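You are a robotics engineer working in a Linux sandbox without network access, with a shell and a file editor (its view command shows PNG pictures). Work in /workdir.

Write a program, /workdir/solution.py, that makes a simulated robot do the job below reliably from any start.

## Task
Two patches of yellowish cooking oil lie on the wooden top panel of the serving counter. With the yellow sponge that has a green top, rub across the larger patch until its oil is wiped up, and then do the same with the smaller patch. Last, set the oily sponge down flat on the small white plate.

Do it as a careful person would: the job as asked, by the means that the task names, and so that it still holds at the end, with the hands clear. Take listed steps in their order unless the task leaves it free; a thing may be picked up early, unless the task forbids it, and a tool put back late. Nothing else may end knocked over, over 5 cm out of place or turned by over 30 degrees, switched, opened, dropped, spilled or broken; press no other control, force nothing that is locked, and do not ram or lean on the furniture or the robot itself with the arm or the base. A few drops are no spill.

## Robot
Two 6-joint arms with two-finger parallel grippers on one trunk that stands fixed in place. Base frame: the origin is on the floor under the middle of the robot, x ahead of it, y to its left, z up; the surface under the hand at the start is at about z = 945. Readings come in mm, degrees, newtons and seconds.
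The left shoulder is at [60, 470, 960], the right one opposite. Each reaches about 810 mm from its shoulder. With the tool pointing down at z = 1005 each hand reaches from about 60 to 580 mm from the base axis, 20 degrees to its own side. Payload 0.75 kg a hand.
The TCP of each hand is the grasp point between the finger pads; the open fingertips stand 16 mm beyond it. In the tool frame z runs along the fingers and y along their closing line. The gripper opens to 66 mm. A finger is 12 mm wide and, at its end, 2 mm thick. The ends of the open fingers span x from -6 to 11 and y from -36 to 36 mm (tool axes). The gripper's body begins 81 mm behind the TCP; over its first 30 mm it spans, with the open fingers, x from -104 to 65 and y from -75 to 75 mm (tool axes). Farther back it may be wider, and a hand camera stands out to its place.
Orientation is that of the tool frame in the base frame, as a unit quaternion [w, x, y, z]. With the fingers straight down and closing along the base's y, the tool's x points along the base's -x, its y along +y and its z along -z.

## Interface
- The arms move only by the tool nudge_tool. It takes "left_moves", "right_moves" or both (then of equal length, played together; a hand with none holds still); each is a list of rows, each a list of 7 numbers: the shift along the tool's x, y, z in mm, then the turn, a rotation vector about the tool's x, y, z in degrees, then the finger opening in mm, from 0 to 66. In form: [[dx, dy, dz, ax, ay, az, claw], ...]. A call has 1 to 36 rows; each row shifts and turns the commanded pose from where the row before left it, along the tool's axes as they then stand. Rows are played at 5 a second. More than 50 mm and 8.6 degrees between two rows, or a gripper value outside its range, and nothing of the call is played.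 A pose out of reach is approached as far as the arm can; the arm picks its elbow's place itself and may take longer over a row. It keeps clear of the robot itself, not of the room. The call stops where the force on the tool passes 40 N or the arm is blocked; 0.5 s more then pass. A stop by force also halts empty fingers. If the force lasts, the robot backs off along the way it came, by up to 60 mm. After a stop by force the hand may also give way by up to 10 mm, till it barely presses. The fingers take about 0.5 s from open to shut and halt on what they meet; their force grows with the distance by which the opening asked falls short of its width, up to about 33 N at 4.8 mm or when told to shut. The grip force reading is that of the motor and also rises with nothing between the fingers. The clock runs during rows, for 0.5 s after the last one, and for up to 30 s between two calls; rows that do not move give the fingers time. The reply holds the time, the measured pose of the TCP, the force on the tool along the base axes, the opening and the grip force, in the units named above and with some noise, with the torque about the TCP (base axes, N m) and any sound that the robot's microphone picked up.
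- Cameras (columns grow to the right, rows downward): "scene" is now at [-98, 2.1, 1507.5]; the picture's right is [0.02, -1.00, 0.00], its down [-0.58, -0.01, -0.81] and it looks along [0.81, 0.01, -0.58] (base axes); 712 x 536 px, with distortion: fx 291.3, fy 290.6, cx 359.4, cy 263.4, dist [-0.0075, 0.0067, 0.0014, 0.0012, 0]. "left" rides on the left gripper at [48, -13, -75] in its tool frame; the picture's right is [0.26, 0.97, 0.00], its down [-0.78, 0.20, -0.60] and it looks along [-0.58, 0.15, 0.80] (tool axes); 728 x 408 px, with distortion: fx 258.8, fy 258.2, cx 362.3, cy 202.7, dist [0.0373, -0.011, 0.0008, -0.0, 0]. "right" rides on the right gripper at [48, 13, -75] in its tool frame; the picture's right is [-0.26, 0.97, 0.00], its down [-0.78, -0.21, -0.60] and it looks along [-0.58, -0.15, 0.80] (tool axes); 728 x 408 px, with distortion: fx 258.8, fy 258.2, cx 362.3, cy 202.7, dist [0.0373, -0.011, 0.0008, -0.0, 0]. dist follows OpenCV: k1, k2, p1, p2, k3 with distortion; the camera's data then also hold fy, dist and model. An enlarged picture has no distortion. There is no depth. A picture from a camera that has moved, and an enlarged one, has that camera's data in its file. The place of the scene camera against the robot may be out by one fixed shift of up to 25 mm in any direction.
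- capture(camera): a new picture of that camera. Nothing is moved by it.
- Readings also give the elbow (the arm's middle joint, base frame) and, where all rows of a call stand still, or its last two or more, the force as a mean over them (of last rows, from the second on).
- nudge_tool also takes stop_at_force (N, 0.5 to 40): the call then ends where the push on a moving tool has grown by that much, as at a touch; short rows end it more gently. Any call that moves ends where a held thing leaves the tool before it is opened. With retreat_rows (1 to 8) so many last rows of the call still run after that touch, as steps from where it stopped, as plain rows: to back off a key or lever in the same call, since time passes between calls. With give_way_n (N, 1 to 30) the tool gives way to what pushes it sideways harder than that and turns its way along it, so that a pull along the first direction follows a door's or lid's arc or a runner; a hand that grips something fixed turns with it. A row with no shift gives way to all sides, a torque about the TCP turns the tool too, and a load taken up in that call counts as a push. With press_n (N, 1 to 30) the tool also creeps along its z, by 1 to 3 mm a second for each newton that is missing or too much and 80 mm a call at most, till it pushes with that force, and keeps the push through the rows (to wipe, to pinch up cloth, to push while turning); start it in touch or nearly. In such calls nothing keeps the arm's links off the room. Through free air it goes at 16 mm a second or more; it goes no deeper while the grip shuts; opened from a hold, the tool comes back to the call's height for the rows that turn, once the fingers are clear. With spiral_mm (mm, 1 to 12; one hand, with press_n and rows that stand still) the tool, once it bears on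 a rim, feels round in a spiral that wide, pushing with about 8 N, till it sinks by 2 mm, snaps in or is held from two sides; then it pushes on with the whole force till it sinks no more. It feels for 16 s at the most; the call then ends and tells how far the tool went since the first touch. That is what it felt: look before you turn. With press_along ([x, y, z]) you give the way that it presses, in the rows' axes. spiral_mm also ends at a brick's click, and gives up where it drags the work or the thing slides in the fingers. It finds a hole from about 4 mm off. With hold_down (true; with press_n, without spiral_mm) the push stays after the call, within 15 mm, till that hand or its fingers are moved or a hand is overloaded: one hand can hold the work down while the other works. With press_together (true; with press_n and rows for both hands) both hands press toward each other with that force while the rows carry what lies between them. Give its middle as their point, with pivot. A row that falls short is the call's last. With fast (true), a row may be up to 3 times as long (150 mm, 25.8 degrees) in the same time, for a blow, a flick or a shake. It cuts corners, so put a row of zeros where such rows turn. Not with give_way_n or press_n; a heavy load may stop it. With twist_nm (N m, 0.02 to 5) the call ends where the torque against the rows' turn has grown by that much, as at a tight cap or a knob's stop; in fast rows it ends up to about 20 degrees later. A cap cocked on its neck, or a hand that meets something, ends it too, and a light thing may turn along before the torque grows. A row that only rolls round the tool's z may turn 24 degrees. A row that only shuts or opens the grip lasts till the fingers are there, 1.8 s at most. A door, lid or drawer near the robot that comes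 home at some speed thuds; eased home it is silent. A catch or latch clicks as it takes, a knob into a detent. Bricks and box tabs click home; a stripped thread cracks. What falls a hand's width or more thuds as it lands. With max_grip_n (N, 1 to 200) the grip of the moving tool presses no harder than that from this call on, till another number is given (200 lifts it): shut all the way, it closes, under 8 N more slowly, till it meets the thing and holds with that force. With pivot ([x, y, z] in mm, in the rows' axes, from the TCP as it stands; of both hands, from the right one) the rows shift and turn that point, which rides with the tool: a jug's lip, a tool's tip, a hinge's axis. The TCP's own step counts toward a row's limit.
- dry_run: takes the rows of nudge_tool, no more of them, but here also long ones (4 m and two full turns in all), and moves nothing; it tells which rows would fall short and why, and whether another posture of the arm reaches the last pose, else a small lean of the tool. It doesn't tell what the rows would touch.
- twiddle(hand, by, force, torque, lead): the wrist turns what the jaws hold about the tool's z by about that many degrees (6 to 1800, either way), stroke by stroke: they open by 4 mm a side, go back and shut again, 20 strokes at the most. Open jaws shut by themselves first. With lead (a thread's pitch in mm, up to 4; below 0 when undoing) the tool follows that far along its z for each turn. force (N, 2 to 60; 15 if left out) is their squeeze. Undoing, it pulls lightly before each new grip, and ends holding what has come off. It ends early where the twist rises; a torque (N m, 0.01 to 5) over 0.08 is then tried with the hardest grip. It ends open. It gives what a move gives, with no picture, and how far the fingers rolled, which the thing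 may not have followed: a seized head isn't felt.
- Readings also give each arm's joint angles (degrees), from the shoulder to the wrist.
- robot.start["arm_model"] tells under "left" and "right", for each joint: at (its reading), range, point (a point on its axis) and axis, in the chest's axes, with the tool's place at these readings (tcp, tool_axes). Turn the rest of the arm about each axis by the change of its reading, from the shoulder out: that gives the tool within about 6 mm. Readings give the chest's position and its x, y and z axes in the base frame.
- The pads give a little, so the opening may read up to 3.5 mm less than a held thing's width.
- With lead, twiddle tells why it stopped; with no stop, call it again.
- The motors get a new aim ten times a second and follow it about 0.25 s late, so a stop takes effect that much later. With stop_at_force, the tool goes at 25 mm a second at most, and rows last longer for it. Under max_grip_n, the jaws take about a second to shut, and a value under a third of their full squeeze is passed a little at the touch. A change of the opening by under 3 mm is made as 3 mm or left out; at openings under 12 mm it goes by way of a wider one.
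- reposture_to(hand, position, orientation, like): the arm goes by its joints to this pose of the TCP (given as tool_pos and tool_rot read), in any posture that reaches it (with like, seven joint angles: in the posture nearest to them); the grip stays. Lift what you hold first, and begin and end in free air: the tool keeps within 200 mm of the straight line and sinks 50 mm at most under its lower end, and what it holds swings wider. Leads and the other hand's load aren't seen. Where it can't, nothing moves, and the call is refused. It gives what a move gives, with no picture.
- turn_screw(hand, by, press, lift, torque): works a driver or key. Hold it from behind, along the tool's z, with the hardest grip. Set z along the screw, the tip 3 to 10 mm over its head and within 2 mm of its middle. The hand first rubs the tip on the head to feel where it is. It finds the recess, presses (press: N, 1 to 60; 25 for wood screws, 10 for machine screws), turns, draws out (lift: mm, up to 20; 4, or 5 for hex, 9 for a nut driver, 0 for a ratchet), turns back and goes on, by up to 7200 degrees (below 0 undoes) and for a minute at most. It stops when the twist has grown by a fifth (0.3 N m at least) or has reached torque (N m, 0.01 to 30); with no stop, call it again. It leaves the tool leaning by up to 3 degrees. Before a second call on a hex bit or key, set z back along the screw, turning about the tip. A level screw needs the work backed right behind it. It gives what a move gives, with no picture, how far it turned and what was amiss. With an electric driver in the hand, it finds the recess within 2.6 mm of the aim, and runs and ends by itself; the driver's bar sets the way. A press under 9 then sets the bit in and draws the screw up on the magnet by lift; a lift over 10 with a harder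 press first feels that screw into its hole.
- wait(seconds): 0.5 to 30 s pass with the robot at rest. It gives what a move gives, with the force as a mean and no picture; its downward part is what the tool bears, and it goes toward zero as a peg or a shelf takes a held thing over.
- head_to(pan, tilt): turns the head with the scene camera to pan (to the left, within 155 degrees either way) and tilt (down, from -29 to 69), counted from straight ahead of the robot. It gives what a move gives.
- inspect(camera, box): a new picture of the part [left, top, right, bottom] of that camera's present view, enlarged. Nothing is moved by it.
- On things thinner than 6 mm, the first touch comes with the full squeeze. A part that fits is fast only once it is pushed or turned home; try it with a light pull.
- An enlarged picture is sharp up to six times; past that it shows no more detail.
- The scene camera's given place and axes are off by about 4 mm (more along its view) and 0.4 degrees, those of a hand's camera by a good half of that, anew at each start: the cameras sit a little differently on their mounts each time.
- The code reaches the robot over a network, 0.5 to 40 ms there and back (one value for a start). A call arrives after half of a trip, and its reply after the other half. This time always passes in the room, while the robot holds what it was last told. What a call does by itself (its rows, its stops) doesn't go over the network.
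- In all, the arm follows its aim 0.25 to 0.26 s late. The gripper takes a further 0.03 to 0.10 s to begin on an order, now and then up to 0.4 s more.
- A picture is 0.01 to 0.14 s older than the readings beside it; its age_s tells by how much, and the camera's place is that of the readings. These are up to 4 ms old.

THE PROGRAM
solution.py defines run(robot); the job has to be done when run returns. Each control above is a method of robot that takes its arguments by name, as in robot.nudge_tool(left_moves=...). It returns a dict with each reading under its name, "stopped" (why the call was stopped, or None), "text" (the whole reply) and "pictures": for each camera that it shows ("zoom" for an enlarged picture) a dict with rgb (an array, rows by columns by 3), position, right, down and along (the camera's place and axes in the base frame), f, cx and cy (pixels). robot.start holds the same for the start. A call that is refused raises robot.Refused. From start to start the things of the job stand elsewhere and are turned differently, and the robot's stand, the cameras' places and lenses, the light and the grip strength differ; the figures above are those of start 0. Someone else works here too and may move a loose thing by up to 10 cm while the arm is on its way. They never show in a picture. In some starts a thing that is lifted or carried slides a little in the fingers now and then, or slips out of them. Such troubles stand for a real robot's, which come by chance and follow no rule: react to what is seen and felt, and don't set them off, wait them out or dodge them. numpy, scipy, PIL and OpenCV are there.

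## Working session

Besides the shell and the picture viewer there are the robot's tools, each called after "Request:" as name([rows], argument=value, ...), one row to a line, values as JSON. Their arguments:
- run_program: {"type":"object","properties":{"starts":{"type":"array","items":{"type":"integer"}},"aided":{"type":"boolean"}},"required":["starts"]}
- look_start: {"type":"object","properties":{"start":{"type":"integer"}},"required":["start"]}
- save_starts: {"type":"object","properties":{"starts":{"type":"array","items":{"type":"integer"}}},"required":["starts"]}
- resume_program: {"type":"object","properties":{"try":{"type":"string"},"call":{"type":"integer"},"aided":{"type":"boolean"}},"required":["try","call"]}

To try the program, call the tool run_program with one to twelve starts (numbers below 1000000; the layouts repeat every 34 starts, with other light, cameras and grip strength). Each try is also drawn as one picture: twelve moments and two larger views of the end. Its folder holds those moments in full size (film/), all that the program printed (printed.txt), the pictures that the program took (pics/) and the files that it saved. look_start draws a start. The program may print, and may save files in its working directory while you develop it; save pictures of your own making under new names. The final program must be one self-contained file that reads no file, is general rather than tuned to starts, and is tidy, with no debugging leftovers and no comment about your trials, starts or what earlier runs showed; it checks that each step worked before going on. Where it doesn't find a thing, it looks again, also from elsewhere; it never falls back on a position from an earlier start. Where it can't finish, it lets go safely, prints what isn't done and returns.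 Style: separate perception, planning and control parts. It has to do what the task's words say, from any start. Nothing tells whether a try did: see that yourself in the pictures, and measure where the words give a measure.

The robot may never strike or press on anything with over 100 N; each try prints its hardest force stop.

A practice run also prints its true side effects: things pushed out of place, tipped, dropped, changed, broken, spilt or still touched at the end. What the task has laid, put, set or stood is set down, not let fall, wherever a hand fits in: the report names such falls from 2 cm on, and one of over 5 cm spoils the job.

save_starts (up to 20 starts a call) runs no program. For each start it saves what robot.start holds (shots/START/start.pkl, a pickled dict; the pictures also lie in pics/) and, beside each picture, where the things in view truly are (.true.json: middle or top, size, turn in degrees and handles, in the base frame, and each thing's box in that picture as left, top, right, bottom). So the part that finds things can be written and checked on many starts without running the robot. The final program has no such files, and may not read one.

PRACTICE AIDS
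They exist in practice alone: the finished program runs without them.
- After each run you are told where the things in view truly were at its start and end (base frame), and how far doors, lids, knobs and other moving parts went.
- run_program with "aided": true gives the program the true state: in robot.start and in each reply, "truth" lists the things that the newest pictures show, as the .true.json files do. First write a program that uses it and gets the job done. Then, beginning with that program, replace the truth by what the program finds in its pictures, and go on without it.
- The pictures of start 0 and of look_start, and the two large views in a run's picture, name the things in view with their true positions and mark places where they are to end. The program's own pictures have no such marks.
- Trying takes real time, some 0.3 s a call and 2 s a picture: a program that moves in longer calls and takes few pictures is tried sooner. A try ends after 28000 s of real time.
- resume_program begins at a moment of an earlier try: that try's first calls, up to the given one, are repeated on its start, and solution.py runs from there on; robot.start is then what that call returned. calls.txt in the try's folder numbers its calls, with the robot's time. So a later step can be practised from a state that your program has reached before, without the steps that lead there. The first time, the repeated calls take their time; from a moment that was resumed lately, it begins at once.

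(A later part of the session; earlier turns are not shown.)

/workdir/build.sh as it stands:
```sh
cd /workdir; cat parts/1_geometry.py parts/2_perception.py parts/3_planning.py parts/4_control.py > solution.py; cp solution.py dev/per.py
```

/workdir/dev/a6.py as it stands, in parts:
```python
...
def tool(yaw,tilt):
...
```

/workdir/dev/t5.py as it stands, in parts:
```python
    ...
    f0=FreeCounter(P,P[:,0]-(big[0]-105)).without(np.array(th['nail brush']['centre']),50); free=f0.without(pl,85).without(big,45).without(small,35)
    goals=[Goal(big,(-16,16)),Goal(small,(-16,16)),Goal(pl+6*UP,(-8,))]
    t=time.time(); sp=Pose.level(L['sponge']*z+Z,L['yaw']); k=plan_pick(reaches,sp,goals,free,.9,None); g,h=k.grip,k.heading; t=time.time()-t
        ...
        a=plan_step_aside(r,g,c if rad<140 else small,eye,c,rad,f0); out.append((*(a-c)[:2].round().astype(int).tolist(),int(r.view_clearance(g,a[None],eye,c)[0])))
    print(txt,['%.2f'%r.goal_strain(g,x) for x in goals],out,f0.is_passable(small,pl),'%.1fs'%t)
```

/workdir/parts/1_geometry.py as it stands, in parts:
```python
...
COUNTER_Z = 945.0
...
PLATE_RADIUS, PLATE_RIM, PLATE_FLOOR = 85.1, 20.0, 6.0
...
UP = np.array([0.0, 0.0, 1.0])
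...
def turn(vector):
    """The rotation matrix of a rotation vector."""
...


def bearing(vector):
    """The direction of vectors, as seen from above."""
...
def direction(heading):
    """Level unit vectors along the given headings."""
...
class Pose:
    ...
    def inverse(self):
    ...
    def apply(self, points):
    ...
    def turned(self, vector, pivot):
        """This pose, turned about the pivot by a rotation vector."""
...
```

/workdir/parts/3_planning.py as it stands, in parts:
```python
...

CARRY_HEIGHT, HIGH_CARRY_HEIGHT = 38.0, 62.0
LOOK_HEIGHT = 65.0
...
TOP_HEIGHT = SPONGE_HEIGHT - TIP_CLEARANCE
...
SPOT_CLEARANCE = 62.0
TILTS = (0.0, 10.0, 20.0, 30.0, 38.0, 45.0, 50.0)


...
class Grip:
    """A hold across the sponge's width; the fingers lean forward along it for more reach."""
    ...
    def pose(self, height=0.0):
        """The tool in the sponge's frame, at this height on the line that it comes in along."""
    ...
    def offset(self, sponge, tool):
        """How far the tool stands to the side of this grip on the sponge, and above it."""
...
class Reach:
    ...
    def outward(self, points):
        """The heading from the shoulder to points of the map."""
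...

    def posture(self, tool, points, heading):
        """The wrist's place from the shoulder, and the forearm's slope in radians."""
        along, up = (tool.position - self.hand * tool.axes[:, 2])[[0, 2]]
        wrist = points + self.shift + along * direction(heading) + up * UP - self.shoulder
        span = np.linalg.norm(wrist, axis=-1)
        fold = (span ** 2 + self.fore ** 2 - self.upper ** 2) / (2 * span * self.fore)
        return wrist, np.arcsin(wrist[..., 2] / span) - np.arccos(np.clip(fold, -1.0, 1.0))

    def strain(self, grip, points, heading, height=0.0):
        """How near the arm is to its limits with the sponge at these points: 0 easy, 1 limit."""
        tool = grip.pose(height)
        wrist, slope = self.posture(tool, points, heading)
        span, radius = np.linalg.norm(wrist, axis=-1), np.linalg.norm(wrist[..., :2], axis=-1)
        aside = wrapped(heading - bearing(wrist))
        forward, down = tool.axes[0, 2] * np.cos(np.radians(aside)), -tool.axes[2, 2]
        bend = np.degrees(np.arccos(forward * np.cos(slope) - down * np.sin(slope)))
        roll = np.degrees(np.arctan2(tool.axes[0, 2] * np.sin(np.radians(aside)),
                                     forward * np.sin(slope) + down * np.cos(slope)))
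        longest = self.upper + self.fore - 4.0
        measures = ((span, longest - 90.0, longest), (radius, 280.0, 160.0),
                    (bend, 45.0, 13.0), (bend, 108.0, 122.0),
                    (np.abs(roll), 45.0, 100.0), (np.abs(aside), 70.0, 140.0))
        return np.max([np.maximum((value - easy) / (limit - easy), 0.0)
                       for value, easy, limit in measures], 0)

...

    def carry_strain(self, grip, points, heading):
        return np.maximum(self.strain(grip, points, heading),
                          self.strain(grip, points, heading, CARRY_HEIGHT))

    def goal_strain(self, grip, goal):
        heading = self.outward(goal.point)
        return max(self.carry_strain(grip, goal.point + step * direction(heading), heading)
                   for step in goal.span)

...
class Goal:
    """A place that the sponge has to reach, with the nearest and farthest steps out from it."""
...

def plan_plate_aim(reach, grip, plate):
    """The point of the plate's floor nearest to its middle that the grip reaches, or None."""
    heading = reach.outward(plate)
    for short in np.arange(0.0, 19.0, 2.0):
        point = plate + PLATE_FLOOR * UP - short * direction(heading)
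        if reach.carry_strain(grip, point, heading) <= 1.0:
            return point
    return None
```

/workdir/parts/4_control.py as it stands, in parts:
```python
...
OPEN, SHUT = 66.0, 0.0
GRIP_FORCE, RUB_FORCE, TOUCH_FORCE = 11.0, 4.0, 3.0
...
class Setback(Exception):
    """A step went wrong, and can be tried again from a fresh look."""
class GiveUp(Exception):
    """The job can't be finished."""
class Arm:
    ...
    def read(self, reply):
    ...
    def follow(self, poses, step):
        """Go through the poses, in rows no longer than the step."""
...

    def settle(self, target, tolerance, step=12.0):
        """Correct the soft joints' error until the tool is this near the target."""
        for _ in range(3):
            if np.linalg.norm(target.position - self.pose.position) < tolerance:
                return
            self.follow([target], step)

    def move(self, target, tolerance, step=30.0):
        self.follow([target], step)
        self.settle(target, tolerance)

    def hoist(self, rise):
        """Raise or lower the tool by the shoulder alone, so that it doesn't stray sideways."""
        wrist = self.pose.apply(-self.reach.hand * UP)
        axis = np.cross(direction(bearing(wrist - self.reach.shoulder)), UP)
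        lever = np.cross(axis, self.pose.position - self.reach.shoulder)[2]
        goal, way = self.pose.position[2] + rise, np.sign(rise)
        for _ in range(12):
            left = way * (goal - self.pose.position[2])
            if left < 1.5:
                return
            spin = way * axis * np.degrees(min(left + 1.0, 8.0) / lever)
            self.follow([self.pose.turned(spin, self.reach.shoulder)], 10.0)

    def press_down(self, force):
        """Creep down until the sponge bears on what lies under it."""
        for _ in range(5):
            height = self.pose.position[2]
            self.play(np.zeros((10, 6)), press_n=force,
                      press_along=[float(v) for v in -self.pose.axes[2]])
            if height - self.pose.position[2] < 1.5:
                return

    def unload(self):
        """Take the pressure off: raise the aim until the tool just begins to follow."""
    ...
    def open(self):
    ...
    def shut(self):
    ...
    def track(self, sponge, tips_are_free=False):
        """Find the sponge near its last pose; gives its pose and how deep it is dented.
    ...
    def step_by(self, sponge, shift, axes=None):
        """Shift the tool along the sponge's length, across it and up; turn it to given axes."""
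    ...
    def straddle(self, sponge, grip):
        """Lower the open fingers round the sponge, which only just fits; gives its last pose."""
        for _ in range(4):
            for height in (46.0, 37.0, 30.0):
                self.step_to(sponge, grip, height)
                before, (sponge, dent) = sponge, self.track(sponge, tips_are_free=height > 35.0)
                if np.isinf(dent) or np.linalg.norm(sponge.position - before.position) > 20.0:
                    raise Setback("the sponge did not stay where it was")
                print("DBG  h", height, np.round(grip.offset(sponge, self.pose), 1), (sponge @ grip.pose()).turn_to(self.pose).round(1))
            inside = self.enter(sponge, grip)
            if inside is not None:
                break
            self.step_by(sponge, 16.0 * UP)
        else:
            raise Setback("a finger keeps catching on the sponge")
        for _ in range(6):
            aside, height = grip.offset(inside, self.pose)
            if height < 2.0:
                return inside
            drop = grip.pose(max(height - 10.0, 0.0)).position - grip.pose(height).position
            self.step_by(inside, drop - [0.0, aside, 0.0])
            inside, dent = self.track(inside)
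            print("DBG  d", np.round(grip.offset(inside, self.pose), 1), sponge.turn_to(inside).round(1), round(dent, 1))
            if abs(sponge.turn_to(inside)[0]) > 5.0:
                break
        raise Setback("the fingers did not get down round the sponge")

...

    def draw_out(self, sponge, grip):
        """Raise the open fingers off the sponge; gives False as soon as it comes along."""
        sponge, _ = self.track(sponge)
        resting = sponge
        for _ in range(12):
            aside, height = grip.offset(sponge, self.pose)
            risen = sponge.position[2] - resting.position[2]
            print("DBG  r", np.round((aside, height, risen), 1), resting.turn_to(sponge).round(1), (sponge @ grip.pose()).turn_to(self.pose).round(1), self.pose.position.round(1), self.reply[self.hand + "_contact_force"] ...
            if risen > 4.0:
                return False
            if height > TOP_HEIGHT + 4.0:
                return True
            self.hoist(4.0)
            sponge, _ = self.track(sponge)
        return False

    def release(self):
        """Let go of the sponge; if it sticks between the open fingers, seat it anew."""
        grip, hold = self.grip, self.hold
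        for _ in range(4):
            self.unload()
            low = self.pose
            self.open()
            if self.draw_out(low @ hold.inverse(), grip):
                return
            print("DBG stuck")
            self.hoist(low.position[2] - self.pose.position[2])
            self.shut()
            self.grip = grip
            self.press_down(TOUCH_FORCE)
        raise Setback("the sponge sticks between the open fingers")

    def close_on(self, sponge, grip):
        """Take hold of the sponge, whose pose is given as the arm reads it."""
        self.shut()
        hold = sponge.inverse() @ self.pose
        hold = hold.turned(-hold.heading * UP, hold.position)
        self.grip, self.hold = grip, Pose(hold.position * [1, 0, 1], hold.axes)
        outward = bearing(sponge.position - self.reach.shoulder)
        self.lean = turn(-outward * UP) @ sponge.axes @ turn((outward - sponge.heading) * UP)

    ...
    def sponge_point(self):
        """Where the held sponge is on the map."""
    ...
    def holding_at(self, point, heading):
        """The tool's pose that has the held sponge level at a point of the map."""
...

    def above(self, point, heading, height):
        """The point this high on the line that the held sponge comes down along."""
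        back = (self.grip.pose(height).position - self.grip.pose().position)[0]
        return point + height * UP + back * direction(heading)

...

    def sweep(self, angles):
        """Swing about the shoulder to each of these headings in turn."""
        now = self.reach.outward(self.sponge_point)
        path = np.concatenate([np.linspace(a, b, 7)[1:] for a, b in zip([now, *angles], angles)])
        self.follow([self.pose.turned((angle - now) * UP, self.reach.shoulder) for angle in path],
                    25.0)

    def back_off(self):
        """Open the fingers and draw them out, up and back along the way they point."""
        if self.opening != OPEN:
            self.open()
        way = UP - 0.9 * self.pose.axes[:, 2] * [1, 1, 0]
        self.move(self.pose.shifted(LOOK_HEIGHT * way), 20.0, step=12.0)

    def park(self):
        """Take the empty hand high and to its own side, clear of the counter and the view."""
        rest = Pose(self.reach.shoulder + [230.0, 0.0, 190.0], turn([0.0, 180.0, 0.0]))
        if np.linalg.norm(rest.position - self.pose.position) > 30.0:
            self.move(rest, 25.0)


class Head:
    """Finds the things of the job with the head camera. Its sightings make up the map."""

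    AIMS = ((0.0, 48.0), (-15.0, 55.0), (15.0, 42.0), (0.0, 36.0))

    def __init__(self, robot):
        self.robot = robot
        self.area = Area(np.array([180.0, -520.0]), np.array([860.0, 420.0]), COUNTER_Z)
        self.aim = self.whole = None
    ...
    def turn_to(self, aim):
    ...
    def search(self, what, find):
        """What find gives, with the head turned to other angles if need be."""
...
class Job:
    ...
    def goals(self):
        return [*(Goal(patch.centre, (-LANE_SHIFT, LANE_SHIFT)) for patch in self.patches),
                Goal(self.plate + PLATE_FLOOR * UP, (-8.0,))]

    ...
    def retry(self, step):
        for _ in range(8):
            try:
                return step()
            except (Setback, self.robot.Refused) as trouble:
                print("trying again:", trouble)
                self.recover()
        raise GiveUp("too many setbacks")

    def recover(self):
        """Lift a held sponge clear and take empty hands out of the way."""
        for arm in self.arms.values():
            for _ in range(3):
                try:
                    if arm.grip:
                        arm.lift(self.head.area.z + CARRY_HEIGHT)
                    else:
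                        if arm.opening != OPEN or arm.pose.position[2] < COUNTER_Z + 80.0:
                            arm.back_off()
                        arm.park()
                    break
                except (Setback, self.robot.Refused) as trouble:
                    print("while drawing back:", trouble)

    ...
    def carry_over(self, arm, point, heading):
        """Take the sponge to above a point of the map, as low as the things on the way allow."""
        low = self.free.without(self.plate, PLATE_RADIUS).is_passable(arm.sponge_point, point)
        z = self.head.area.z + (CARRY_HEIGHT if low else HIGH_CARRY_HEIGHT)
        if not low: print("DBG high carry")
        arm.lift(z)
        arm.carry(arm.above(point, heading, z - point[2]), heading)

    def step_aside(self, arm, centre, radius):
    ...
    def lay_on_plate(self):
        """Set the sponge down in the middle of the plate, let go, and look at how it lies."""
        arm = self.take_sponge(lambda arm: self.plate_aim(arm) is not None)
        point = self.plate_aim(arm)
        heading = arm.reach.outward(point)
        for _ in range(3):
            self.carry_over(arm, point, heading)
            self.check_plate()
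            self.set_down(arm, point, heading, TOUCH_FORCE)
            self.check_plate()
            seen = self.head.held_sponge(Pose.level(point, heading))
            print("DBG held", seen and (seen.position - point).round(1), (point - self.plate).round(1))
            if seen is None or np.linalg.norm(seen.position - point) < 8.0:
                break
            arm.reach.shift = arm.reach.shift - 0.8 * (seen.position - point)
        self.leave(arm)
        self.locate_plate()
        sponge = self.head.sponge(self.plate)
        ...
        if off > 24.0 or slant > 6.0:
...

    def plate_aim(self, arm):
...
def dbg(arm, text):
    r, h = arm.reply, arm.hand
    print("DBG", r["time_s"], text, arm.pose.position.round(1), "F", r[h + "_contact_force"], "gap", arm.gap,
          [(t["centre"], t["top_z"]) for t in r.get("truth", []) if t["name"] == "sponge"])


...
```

```bash
cd /workdir; cat > dev/s3.py <<'EOF'
import sys,glob,re
for d in sorted(glob.glob(f'/workdir/runs/{sys.argv[1]}_start*'),key=lambda x:int(x.split('start')[-1])):
    print('==',d.split('_')[-1]); cur=[]; g=''
    for l in open(d+'/printed.txt'):
        if 'DBG plan' in l: m=re.search(r"hand='(\w).*?tilt=(\d+)",l); g=m[1]+m[2]
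        if l.startswith('DBG  r'):
            v=[list(map(float,x.replace(',',' ').split())) for x in re.findall(r'\[([^\]]*)\]',l)]
            cur.append(v)
        elif cur:
            print(' ',g,'mis',cur[0][2],' '.join(f'{v[0][0]:+.1f}/{v[0][1]:.0f}' for v in cur),'| risen',max(v[0][2] for v in cur),'roll',max(abs(v[1][0]) for v in cur),'STUCK' if 'stuck' in l else '', l.strip()[:60] if not l.startswith('DBG') else ''); cur=[]
EOF
python3 dev/s3.py 017; cd dev; python3 s2.py 017 2>&1 | cut -c1-330
```

```text
== start0
  l38 mis [0.1, 0.7, 1.4] -0.5/2 -0.3/10 -0.2/17 -0.0/21 +0.0/28 | risen 0.1 roll 0.1  
  l45 mis [0.7, 0.4, -0.1] +0.3/1 +0.1/3 +0.0/6 +0.1/13 +0.1/17 +0.2/20 +0.3/26 -0.1/32 | risen 0.0 roll 0.4  
  l45 mis [0.6, -0.5, 0.3] +0.4/2 +0.1/4 -0.1/10 -0.1/17 +0.1/23 +0.0/31 | risen 0.2 roll 0.3  
== start3
  r20 mis [1.3, -1.1, -0.3] +0.5/-1 +0.3/5 +0.2/10 +0.4/18 +0.4/22 +0.5/26 +0.5/29 | risen 0.0 roll 0.2  
  r30 mis [0.1, -0.1, -0.0] -0.3/3 +0.1/7 +0.3/11 +0.3/14 -0.1/20 -1.6/22 -2.3/23 | risen 6.2 roll 5.3 STUCK 
  r30 mis [1.0, 0.6, 3.8] -0.0/5 -0.3/11 -0.3/16 -0.4/20 -0.2/26 -0.2/30 | risen 0.0 roll 1.0  
  r30 mis [0.4, -0.6, 0.3] -0.1/4 +0.1/11 +0.1/16 +0.2/20 +0.2/24 -0.4/30 | risen 0.3 roll 0.3  
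== start4
  l38 mis [-0.2, 0.8, -0.3] -0.4/1 -0.2/3 -0.4/9 -0.6/15 -0.6/20 -1.1/27 -0.9/31 | risen 0.4 roll 0.0  
  r20 mis [-0.3, 0.1, -0.6] -0.5/-4 -0.0/-0 -0.1/3 +0.3/11 +0.2/14 +0.1/21 +0.1/26 +0.1/31 | risen 0.0 roll 0.2  
  r30 mis [0.1, 0.3, 0.2] +0.2/-0 +0.3/6 -0.4/13 -0.9/17 -0.5/23 -0.6/28 | risen 0.4 roll 0.1  
  r30 mis [-0.1, 0.8, 0.1] +0.0/4 -0.1/8 -0.7/15 +0.1/22 -0.1/26 -0.1/32 | risen 0.2 roll 0.1  
== start7
  l30 mis [-0.1, -0.8, -1.1] -0.3/4 +0.1/7 +0.4/12 -0.1/16 +0.2/22 -0.4/26 -0.6/30 | risen 0.6 roll 0.1  
  l45 mis [-1.2, -0.1, -0.7] -1.0/-2 -0.1/1 +0.1/5 +0.0/13 -0.2/16 -0.3/24 -1.0/28 | risen 0.1 roll 0.7  
  l50 mis [-1.8, -0.7, -0.9] -1.1/6 +0.3/15 -0.2/22 -0.1/27 | risen 0.0 roll 0.6  
  l50 mis [-0.5, 0.9, -0.1] +0.0/6 -0.2/10 +0.3/16 +0.1/22 +0.7/30 | risen 0.1 roll 0.3  
== start15
  l45 mis [-0.2, -0.0, -0.8] -0.8/2 -0.8/6 -0.6/13 -0.9/18 -1.4/22 -1.8/26 -1.1/34 | risen 0.9 roll 0.2  
  r50 mis [0.0, -1.9, 0.1] -0.1/0 -0.3/4 -0.6/10 -0.3/17 -0.5/23 -0.5/31 | risen 0.0 roll 0.3  
  r50 mis [0.2, -1.1, -0.0] +0.0/3 +0.1/10 +0.1/16 +0.2/22 +0.6/26 +0.4/34 | risen 0.0 roll 0.2  
  r50 mis [0.2, -0.6, 0.1] +0.1/1 +0.4/4 -0.1/9 -0.2/16 -0.2/22 -0.1/27 | risen 0.0 roll 0.2  
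== start16
  r45 mis [-0.6, 3.7, -0.2] +0.3/-1 +0.3/6 | risen 0.2 roll 0.1  trying again: stopped in row 2 (right hand): the force on th
  r50 mis [1.3, 1.9, 0.7] +0.5/2 +0.3/4 -0.3/9 -0.5/13 +0.7/17 -0.2/22 -0.2/28 | risen 0.6 roll 0.4  
  r50 mis [0.9, -4.1, 0.5] +3.9/3 +0.5/8 +0.7/14 -0.4/17 +1.0/24 +0.9/26 -0.9/37 | risen 0.8 roll 0.3  
  r50 mis [2.0, -3.6, 1.0] +1.0/4 -0.1/10 -0.1/16 -0.4/18 -0.5/20 -0.1/26 -0.1/32 | risen 3.3 roll 0.7  
== start23
  l45 mis [1.2, 2.8, -0.2] -0.5/4 +0.3/11 +0.1/15 -0.2/20 -0.5/24 -0.9/30 | risen 0.2 roll 0.4  
  r45 mis [1.0, -0.6, 0.2] +0.5/-0 -0.0/3 -0.1/7 -0.2/10 +0.4/15 +0.2/24 +0.1/28 | risen 1.2 roll 0.5  
  r50 mis [0.2, 0.2, -0.2] +0.2/10 -0.1/16 -0.5/18 -0.1/26 -0.3/29 | risen 0.6 roll 0.1  
  r50 mis [0.5, 0.4, -0.0] -0.3/4 -0.2/10 -0.3/15 -0.3/19 -0.4/22 -1.2/33 | risen 0.5 roll 0.2  
== start32
  l45 mis [-0.0, -0.1, -0.2] -0.1/7 -0.7/14 -0.4/17 -0.6/29 | risen 2.8 roll 0.1  
start0 l38 <<trying again: the sponge did not stay where it was>> l38 e16 high carry held [-1.9 8.5 0. ] [0. 0. 6.] high carry held [-6.7 10.1 0. ] [0. 0. 6.] high carry <<trying again: the plate has been moved>> high carry held [-2. 1.7 0. ] [0. 0. 6.] r5 final 4 0.7 l50 l45 e4 high carry held [ 5.9 -3.7 0. ] [0. 0. 6.] r8 fina
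start3 r20 e5 high carry held [-1.2 -5.7 0. ] [0. 0. 6.] r7 final 1 0.6 r30 e5 high carry held [-0.5 8.8 0. ] [0. 0. 6.] high carry held [-0.9 -5.2 0. ] [0. 0. 6.] r13 final 8 0.8 r30 e8 high carry held [ 3.9 -2.2 0. ] [0. 0. 6.] r6 final 4 0.7 | h (-3, 2) gap (31.5, 32.0)
start4 l45R l38R e4 r7 r20 e4 high carry held [ 2.9 -2.5 0. ] [0. 0. 6.] r8 final 2 0.7 r30 e5 high carry held [-1.6 6.2 0. ] [0. 0. 6.] r6 final 2 0.7 r30 e5 high carry held [-1.4 3.5 0. ] [0. 0. 6.] r6 final 2 0.7 | h (-1, 2) gap (32.5, 34.8)
start7 l50 l30R l50 l30R e6 r7 r45 l50 l45 e7 high carry held [4.6 4.8 0. ] [0. 0. 6.] r7 final 7 0.5 l45 l50 e15 high carry held [ 9.8 -4.1 0. ] [0. 0. 6.] high carry held [3.9 0.4 0. ] [0. 0. 6.] r4 final 1 0.5 l50 e8 high carry held [8.1 0. 0. ] [0. 0. 6.] high carry held [ 2.3 -3.6 0. ] [0. 0. 6.] r5 final 7 0.5 | h (-14, 9)
start15 l45 e4 r7 r50 e4 high carry held [6.5 6.7 0. ] [0. 0. 6.] high carry held [3.3 1.5 0. ] [0. 0. 6.] r6 final 6 0.2 r50 e5 high carry held [4.4 4.2 0. ] [0. 0. 6.] r6 final 5 0.2 r50 e6 high carry held [6.5 4.3 0. ] [0. 0. 6.] r6 final 5 0.3 | h (-10, -4) gap (33.6, 34.8)
start16 r45 e5 high carry held [0.9 4.6 0. ] [0. 0. 6.] <<trying again: stopped in row 2 (right hand): the force on the tool passed its limit at 40 N (the readings are from after the stop); the commanded pose>> <<while drawing back: stopped in row 3 (right hand): the force on the tool passed its limit at 40 N (the readings are f
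start23 l45R e4 r6 r30 r45 r30 r45 e5 high carry held [4.9 1.1 0. ] [0. 0. 6.] r7 final 3 0.5 r50 e4 high carry held [7.4 0.7 0. ] [0. 0. 6.] r5 final 4 0.5 r50 e4 high carry held [6.2 1.3 0. ] [0. 0. 6.] r6 final 3 0.5 | h (0, 13) gap (31.0, 34.2)
start32 l45 e6 high carry held [4.1 1.1 0. ] [0. 0. 6.] r4 <<while drawing back: stopped in row 3 (left hand): the force on the tool passed its limit at 40 N (the readings are from after the stop); the commanded>> <<while drawing back: stopped in row 3 (left hand): the force on the tool passed its limit at 40 N (the readings are
```

```bash
cd /workdir; python3 - <<'EOF'
def sub(s,a,b):
    assert s.count(a)==1,(s.count(a),a); return s.replace(a,b)
def cut(s,a,b,new):
    i=s.index(a); j=s.index(b,i); return s[:i]+new+s[j:]
p='parts/3_planning.py'; s=open(p).read()
s=sub(s,"CARRY_HEIGHT, HIGH_CARRY_HEIGHT = 38.0, 62.0","CARRY_HEIGHT, HIGH_CARRY_HEIGHT = 34.0, 56.0")
s=sub(s,"TILTS = (0.0, 10.0, 20.0, 30.0, 38.0, 45.0, 50.0)","TILTS = (0.0, 10.0, 20.0, 30.0, 38.0, 45.0, 50.0)\nMAX_TILT = 56.0")
s=sub(s,'''    def posture(self, tool''','''    def raised(self, tool, rise):
        """The tool's pose after the shoulder alone has raised it that far."""
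        wrist = tool.apply(-self.hand * UP)
        axis = np.cross(direction(bearing(wrist - self.shoulder)), UP)
        lever = np.cross(axis, tool.position - self.shoulder)[2]
        return tool.turned(axis * np.degrees(rise / lever), self.shoulder)

    def posture(self, tool''')
s=sub(s,'''        """How near the arm is to its limits with the sponge at these points: 0 easy, 1 limit."""
''','''        """How near the arm is to its limits with the sponge at these points: 0 easy, 1 limit.

        The elbow has to stay bent: near full stretch the joints' friction reads as a collision.
        """
''')
s=sub(s,"longest = self.upper + self.fore - 4.0","longest = self.upper + self.fore - 26.0")
s=sub(s,"(span, longest - 90.0, longest)","(span, longest - 75.0, longest)")
s=sub(s,"(bend, 45.0, 13.0)","(bend, 45.0, 9.0)")
s=cut(s,"    def carry_strain(","    def goal_strain(","")
s=s.replace("carry_strain(","strain(")
s=s[:s.index("def plan_plate_aim")]+'''def plan_plate_aim(reach, grip, plate):
    """Where on the plate's floor to lay the sponge and with what tilt, or None if out of reach.

    For a far plate the fingers lean further forward and aim a little short of its middle.
    """
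    heading = reach.outward(plate)
    for short in np.arange(0.0, 19.0):
        point = plate + PLATE_FLOOR * UP - short * direction(heading)
        tilt = min(grip.tilt + 1.5 * short, grip.tilt + 10.0, MAX_TILT)
        if reach.strain(Grip(grip.hand, tilt), point, heading) <= 1.0:
            return point, tilt
    return None

'''
open(p,'w').write(s)

p='parts/4_control.py'; s=open(p).read()
s=cut(s,"    def settle(","    def press_down(",'''    def move(self, target, tolerance, step=30.0):
        """Go to the target, and correct the soft joints' error until the tool is this near it."""
        for _ in range(4):
            self.follow([target], step)
            if np.linalg.norm(target.position - self.pose.position) < tolerance:
                return

    def hoist(self, rise):
        """Raise the tool by the shoulder alone.

        The tool neither strays sideways nor, with the shoulder's slack taken up, dips afterwards.
        """
        goal = self.pose.position[2] + rise
        for _ in range(12):
            left = goal - self.pose.position[2]
            if left < 1.5:
                return
            self.follow([self.reach.raised(self.pose, max(left + 1.0, 5.0))], 12.0)

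''')
s=cut(s,"    def draw_out(","    def close_on(",'''    def draw_out(self, sponge, grip):
        """Raise the open fingers off the sponge; gives False as soon as it comes along."""
        sponge, _ = self.track(sponge)
        resting = sponge
        for _ in range(12):
            aside, height = grip.offset(sponge, self.pose)
            risen = sponge.position[2] - resting.position[2]
            print("DBG  r", np.round((aside, height, risen), 1), resting.turn_to(sponge).round(1), (sponge @ grip.pose()).turn_to(self.pose).round(1), self.pose.position.round(1), self.reply[self.hand + "_contact_force"])
            if risen > 4.0:
                return False
            if height > TOP_HEIGHT + 4.0:
                return True
            self.hoist(4.0)
            sponge, _ = self.track(sponge)
        return False

    def get_clear(self, sponge, grip):
        """Get the open fingers off the sponge; if it sticks between them, seat it anew."""
        hold = sponge.inverse() @ self.pose
        for _ in range(5):
            low = self.pose
            if self.draw_out(low @ hold.inverse(), grip):
                return
            print("DBG stuck")
            self.move(low, 4.0, step=8.0)
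            self.shut()
            self.press_down(TOUCH_FORCE)
            self.unload()
            self.open()
        raise GiveUp("the sponge sticks between the open fingers")

    def release(self):
        grip = self.grip
        self.unload()
        self.open()
        self.get_clear(self.pose @ self.hold.inverse(), grip)

''')
s=cut(s,"    def above(self","    def sweep(",'''    def lean_to(self, tilt):
        """Lean the fingers further; the sponge tips back level between them when it is set down."""
        self.hold = self.hold.turned([0.0, self.grip.tilt - tilt, 0.0], self.hold.position)
        self.grip = Grip(self.hand, tilt)

    def lift(self, z):
        """Raise the held sponge, to at least the height z of the map."""
        self.hoist(max(z - self.sponge_point[2], 3.0))

    def carry(self, point, heading, z):
        """Lift the sponge to the height z and take it to above a point of the map."""
        start, start_heading = np.r_[self.sponge_point[:2], point[2]], self.pose.heading
        self.lift(z)
        shares = np.linspace(0.0, 1.0, 3 + int(abs(heading - start_heading) / 30.0))[1:]
        poses = [self.holding_at(start + share * (point - start),
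                                 start_heading + share * (heading - start_heading))
                 for share in shares]
        self.follow([self.reach.raised(pose, z - point[2]) for pose in poses], 25.0)
        dbg(self, "carried")

    def touch_down(self, point, heading, force):
        """Lower the held sponge from above onto the point; gives how high above it it stops."""
        for height in (22.0, 10.0):
            self.follow([self.reach.raised(self.holding_at(point, heading), height)], 10.0)
        self.press_down(force)
        return self.sponge_point[2] - point[2]

''')
s=cut(s,"    def back_off(","class Head",'''    def park(self):
        """Take the empty hand up and to its own side, clear of the counter and the view."""
        if self.opening != OPEN:
            self.open()
        self.hoist(COUNTER_Z + 110.0 - self.pose.position[2])
        rest = Pose(self.reach.shoulder + [230.0, 0.0, 190.0], turn([0.0, 180.0, 0.0]))
        if np.linalg.norm(rest.position - self.pose.position) > 30.0:
            self.move(rest, 25.0)


''')
s=sub(s,'''            self.step_by(sponge, 16.0 * UP)
''','''            self.get_clear(sponge, grip)
''')
s=sub(s,'''        raise Setback("the fingers did not get down round''','''        self.get_clear(inside, grip)
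        raise Setback("the fingers did not get down round''')
s=sub(s,'''                        if arm.opening != OPEN or arm.pose.position[2] < COUNTER_Z + 80.0:
                            arm.back_off()
''','')
s=sub(s,"            for _ in range(3):\n                try:","            for _ in range(8):\n                try:")
s=sub(s,'''        arm.lift(z)
        arm.carry(arm.above(point, heading, z - point[2]), heading)
''','''        arm.carry(point, heading, z)
''')
s=sub(s,'''        point = self.plate_aim(arm)
''','''        point, tilt = self.plate_aim(arm)
        print("DBG lean", arm.grip.tilt, tilt)
        arm.lean_to(tilt)
''')
s=sub(s,"Goal(self.plate + PLATE_FLOOR * UP, (-8.0,))","Goal(self.plate + PLATE_FLOOR * UP, (-30.0,))")
s=sub(s,'''"gap", arm.gap,
          [(t["centre"], t["top_z"])''','''"gap", arm.gap, "el", r[h + "_joint angles"][3],
          [(t["centre"], t["top_z"])''')
open(p,'w').write(s)
EOF
sh build.sh; cd dev; sed -i 's/Goal(pl+6\*UP,(-8,))/Goal(pl+6*UP,(-30,))/; s/f0.is_passable(small,pl)/(lambda a:a and (round(float(np.linalg.norm((a[0]-pl)[:2]))),float(a[1])))(plan_plate_aim(r,g,pl))/' t5.py; python3 t5.py
```

```text
0 left 45 h6 s0.15 ['0.77', '0.46', '0.56'] [(137, -53, 105), (110, 52, 95), (-243, 91, 149)] (0, 45.0) 2.2s
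1 left 38 h4 s0.02 -> [308.   8.] -117 right 10 h63 s0.79 False ['0.00', '0.09', '0.00'] [(123, -22, 105), (88, -69, 96), (-149, -143, 147)] (0, 10.0) 1.4s
2 left 50 h-79 s0.32 ['0.86', '0.97', '0.73'] [(134, -18, 104), (91, 87, 95), (119, 106, 149)] (0, 50.0) 1.0s
3 right 30 h107 s0.76 ['0.21', '0.39', '0.01'] [(125, 31, 105), (114, 48, 96), (-243, -74, 145)] (0, 30.0) 0.4s
4 left 38 h-42 s0.38 -> [316. -48.] -96 right 10 h84 s0.32 False ['0.00', '0.31', '0.31'] [(114, -50, 105), (95, -57, 95), (-200, -131, 148)] (0, 10.0) 0.3s
5 left 38 h-67 s0.00 ['0.49', '0.36', '0.63'] [(119, -45, 106), (100, 76, 99), (-238, 104, 146)] (1, 39.5) 0.0s
6 right 38 h55 s0.45 ['0.54', '0.72', '0.76'] [(131, 60, 111), (72, -91, 94), (-277, -208, 275)] (2, 41.0) 2.8s
7 left 20 h11 s0.17 -> [364. 120.] -117 right 45 h63 s0.35 False ['0.76', '0.85', '0.81'] [(135, 57, 110), (116, 2, 96), (-224, -192, 220)] (3, 49.5) 1.8s
8 right 20 h79 s0.17 ['0.00', '0.52', '0.32'] [(119, -35, 104), (100, -50, 96), (-218, -111, 145)] (0, 20.0) 0.0s
9 right 20 h30 s0.61 ['0.00', '0.34', '0.14'] [(114, -44, 105), (79, -75, 95), (-196, -123, 146)] (0, 20.0) 0.0s
10 right 20 h-3 s0.94 ['0.00', '0.64', '0.00'] [(99, -77, 105), (104, -44, 96), (-175, -128, 146)] (0, 20.0) 0.5s
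11 right 38 h48 s0.41 ['0.47', '0.55', '0.73'] [(121, 30, 106), (110, 39, 95), (-278, -70, 150)] (2, 41.0) 0.4s
12 left 30 h-18 s0.45 ['0.22', '0.03', '0.00'] [(119, -61, 107), (108, 52, 95), (-286, 54, 149)] (0, 30.0) 0.0s
13 left 38 h-7 s0.00 -> [364.   0.] -98 right 30 h82 s0.06 False ['0.24', '0.49', '0.04'] [(115, 62, 105), (112, -1, 95), (-200, -159, 187)] (0, 30.0) 0.9s
14 left 20 h-63 s0.00 -> [324.  96.] -115 right 38 h65 s0.17 False ['0.53', '0.55', '0.69'] [(122, 65, 105), (119, 18, 97), (-224, -239, 261)] (1, 39.5) 1.7s
15 left 45 h12 s0.15 ['0.67', '0.78', '1.25'] [(124, 6, 112), (81, 95, 98), (-200, 127, 145)] (17, 55.0) 1.0s
16 right 45 h8 s0.63 ['0.77', '0.85', '0.81'] [(127, 60, 108), (108, -11, 95), (-178, -237, 230)] (3, 49.5) 1.4s
17 left 38 h-34 s0.81 ['0.46', '0.66', '0.31'] [(127, -33, 109), (92, 88, 95), (-200, 105, 145)] (0, 38.0) 0.9s
18 right 30 h1 s0.65 ['0.24', '0.56', '0.09'] [(117, 62, 106), (114, 7, 95), (-132, -155, 147)] (0, 30.0) 0.2s
19 right 38 h79 s0.98 ['0.53', '0.56', '0.40'] [(123, 65, 105), (104, -46, 94), (-243, -46, 147)] (0, 38.0) 2.0s
20 right 30 h96 s0.25 ['0.20', '0.24', '0.00'] [(125, 1, 107), (114, 18, 96), (-190, -121, 145)] (0, 30.0) 0.0s
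21 left 38 h-6 s0.01 ['0.44', '0.79', '0.14'] [(129, -16, 109), (86, 97, 94), (-232, 97, 146)] (0, 38.0) 1.3s
22 left 38 h46 s0.67 ['0.46', '0.66', '0.25'] [(123, -36, 104), (96, 85, 95), (-266, 55, 145)] (0, 38.0) 0.5s
23 left 45 h-10 s0.48 -> [412.  48.] -99 right 45 h81 s0.12 False ['0.78', '0.85', '0.87'] [(128, 68, 105), (109, -11, 95), (-290, -118, 222)] (4, 51.0) 0.6s
24 left 38 h-123 s0.50 ['0.46', '0.66', '0.59'] [(130, -32, 111), (103, 81, 99), (-205, 130, 147)] (0, 38.0) 1.0s
25 left 30 h-71 s0.00 -> [308.  40.] -116 right 30 h64 s0.00 False ['0.23', '0.65', '0.71'] [(119, 61, 106), (108, -34, 95), (-217, -210, 234)] (2, 33.0) 1.4s
26 left 45 h17 s0.12 ['0.67', '0.76', '0.76'] [(120, 12, 110), (77, 93, 96), (-233, 86, 145)] (2, 48.0) 0.4s
27 left 38 h-29 s0.20 -> [364.   0.] -98 right 30 h82 s0.06 False ['0.23', '0.42', '0.00'] [(117, 54, 104), (114, 7, 95), (-230, -88, 148)] (0, 30.0) 0.9s
28 left 38 h13 s0.19 ['0.46', '0.64', '0.15'] [(129, -35, 110), (102, 78, 97), (-241, 92, 147)] (0, 38.0) 0.7s
29 left 38 h-31 s0.04 -> [380.  24.] -98 right 38 h82 s0.00 False ['0.55', '0.63', '0.31'] [(125, 43, 111), (106, -28, 95), (-189, -262, 263)] (0, 38.0) 1.0s
30 left 30 h-55 s0.03 -> [300.  64.] -114 right 20 h66 s0.77 False ['0.00', '0.14', '0.00'] [(124, -32, 106), (105, -47, 95), (-158, -143, 145)] (0, 20.0) 1.6s
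31 left 38 h-3 s0.20 ['0.54', '0.36', '0.64'] [(126, -56, 106), (123, 17, 102), (-293, 66, 146)] (1, 39.5) 0.9s
32 left 45 h-42 s0.65 ['0.66', '0.85', '0.91'] [(115, 15, 104), (72, 104, 99), (-262, 70, 150)] (4, 51.0) 0.6s
33 right 30 h68 s0.90 ['0.18', '0.24', '0.11'] [(125, 4, 106), (114, 21, 95), (-252, -83, 145)] (0, 30.0) 0.0s
```

```bash
cd /workdir; ls; wc -l parts/*.py solution.py; cat build.sh exp.sh; cat parts/1_geometry.py
```

```text
__pycache__
build.sh
core.py
dev
exp.sh
parts
pics
runs
shots
solution.py
start0
   132 parts/1_geometry.py
   323 parts/2_perception.py
   258 parts/3_planning.py
   670 parts/4_control.py
  1383 solution.py
  2766 total
cd /workdir; cat parts/1_geometry.py parts/2_perception.py parts/3_planning.py parts/4_control.py > solution.py; cp solution.py dev/per.py
cd /workdir; cat parts/1_geometry.py parts/2_perception.py parts/3_planning.py parts/4_control.py | sed '/^def run(robot)/,$d' | cat - $1 > solution.py
"""Wipe two patches of oil off the counter with the sponge, then lay the sponge on the plate.

The head camera maps the counter. A hand camera guides the jaws round the sponge and
tells how the map is shifted against that arm. Lengths are in mm, angles in degrees,
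forces in newtons.
"""
from dataclasses import dataclass

import cv2
import numpy as np
from scipy import ndimage
from scipy.optimize import least_squares
from scipy.spatial import cKDTree
from scipy.spatial.transform import Rotation

COUNTER_Z = 945.0
SPONGE_LENGTH, SPONGE_WIDTH, SPONGE_HEIGHT = 94.3, 63.7, 32.0
PLATE_RADIUS, PLATE_RIM, PLATE_FLOOR = 85.1, 20.0, 6.0
HANDS = ("left", "right")
UP = np.array([0.0, 0.0, 1.0])


# ---------------------------------------------------------------------------------------
# Geometry
# ---------------------------------------------------------------------------------------

def turn(vector):
    """The rotation matrix of a rotation vector."""
    return Rotation.from_rotvec(vector, degrees=True).as_matrix()


def bearing(vector):
    """The direction of vectors, as seen from above."""
    return np.degrees(np.arctan2(vector[..., 1], vector[..., 0]))


def direction(heading):
    """Level unit vectors along the given headings."""
    angle = np.radians(heading)
    return np.stack([np.cos(angle), np.sin(angle), np.zeros_like(angle)], -1)


def wrapped(angle, period=360.0):
    return (angle + period / 2) % period - period / 2


@dataclass
class Pose:
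    position: np.ndarray
    axes: np.ndarray

    @staticmethod
    def level(position, heading):
        return Pose(np.asarray(position, float), turn(heading * UP))

    @property
    def heading(self):
        return wrapped(bearing(self.axes[:, 1]) - 90.0)

    def __matmul__(self, other):
        return Pose(self.apply(other.position), self.axes @ other.axes)

    def inverse(self):
        return Pose(-self.axes.T @ self.position, self.axes.T)

    def apply(self, points):
        return np.asarray(points) @ self.axes.T + self.position

    def shifted(self, shift):
        return Pose(self.position + shift, self.axes)

    def turned(self, vector, pivot):
        """This pose, turned about the pivot by a rotation vector."""
        spin = turn(vector)
        return Pose(pivot + spin @ (self.position - pivot), spin @ self.axes)

    def turn_to(self, other):
        """The rotation vector, in this pose's axes, that leads to the other pose's axes."""
        return Rotation.from_matrix(self.axes.T @ other.axes).as_rotvec(degrees=True)


class View:
    """A picture with the model of the camera that took it."""

    def __init__(self, picture):
        self.rgb = np.asarray(picture["rgb"])
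        left, _, right = np.linalg.svd([picture[k] for k in ("right", "down", "along")])
        self.pose = Pose(np.asarray(picture["position"], float), (left @ right).T)
        self.focal = np.array([picture["f"], picture.get("fy", picture["f"])])
        self.centre = np.array([picture["cx"], picture["cy"]])
        self.dist = np.asarray(picture.get("dist", np.zeros(5)), float)
        self.size = np.array(self.rgb.shape[1::-1])

    def project(self, points):
        local = self.pose.inverse().apply(points)
        x, y = (local[..., k] / np.maximum(local[..., 2], 1.0) for k in (0, 1))
        k1, k2, p1, p2 = self.dist[:4]
        r2 = np.minimum(x * x + y * y, 4.0)
        radial = 1 + k1 * r2 + k2 * r2 * r2
        bent = np.stack([x * radial + 2 * p1 * x * y + p2 * (r2 + 2 * x * x),
                         y * radial + p1 * (r2 + 2 * y * y) + 2 * p2 * x * y], -1)
        return bent * self.focal + self.centre

    def on_level(self, pixels, z):
        """Where the rays through the pixels meet the level plane at height z."""
        bent = (np.asarray(pixels, float).reshape(-1, 1, 2) - self.centre) / self.focal
        plain = cv2.undistortPoints(bent, np.eye(3), self.dist).reshape(-1, 2)
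        rays = np.c_[plain, np.ones(len(plain))] @ self.pose.axes.T
        depth = (z - self.pose.position[2]) / np.minimum(rays[:, 2:], -1e-3)
        return self.pose.position + rays * depth

    def pixels_per_mm(self, point):
        return self.focal[0] / np.linalg.norm(point - self.pose.position)


@dataclass
class Area:
    """A level rectangle."""
    low: np.ndarray
    high: np.ndarray
    z: float

    @staticmethod
    def around(point, half_sizes):
        return Area(point[:2] - half_sizes, point[:2] + half_sizes, point[2])

    @property
    def corners(self):
        return np.array([[x, y, self.z] for x in (self.low[0], self.high[0])
                         for y in (self.low[1], self.high[1])])
```

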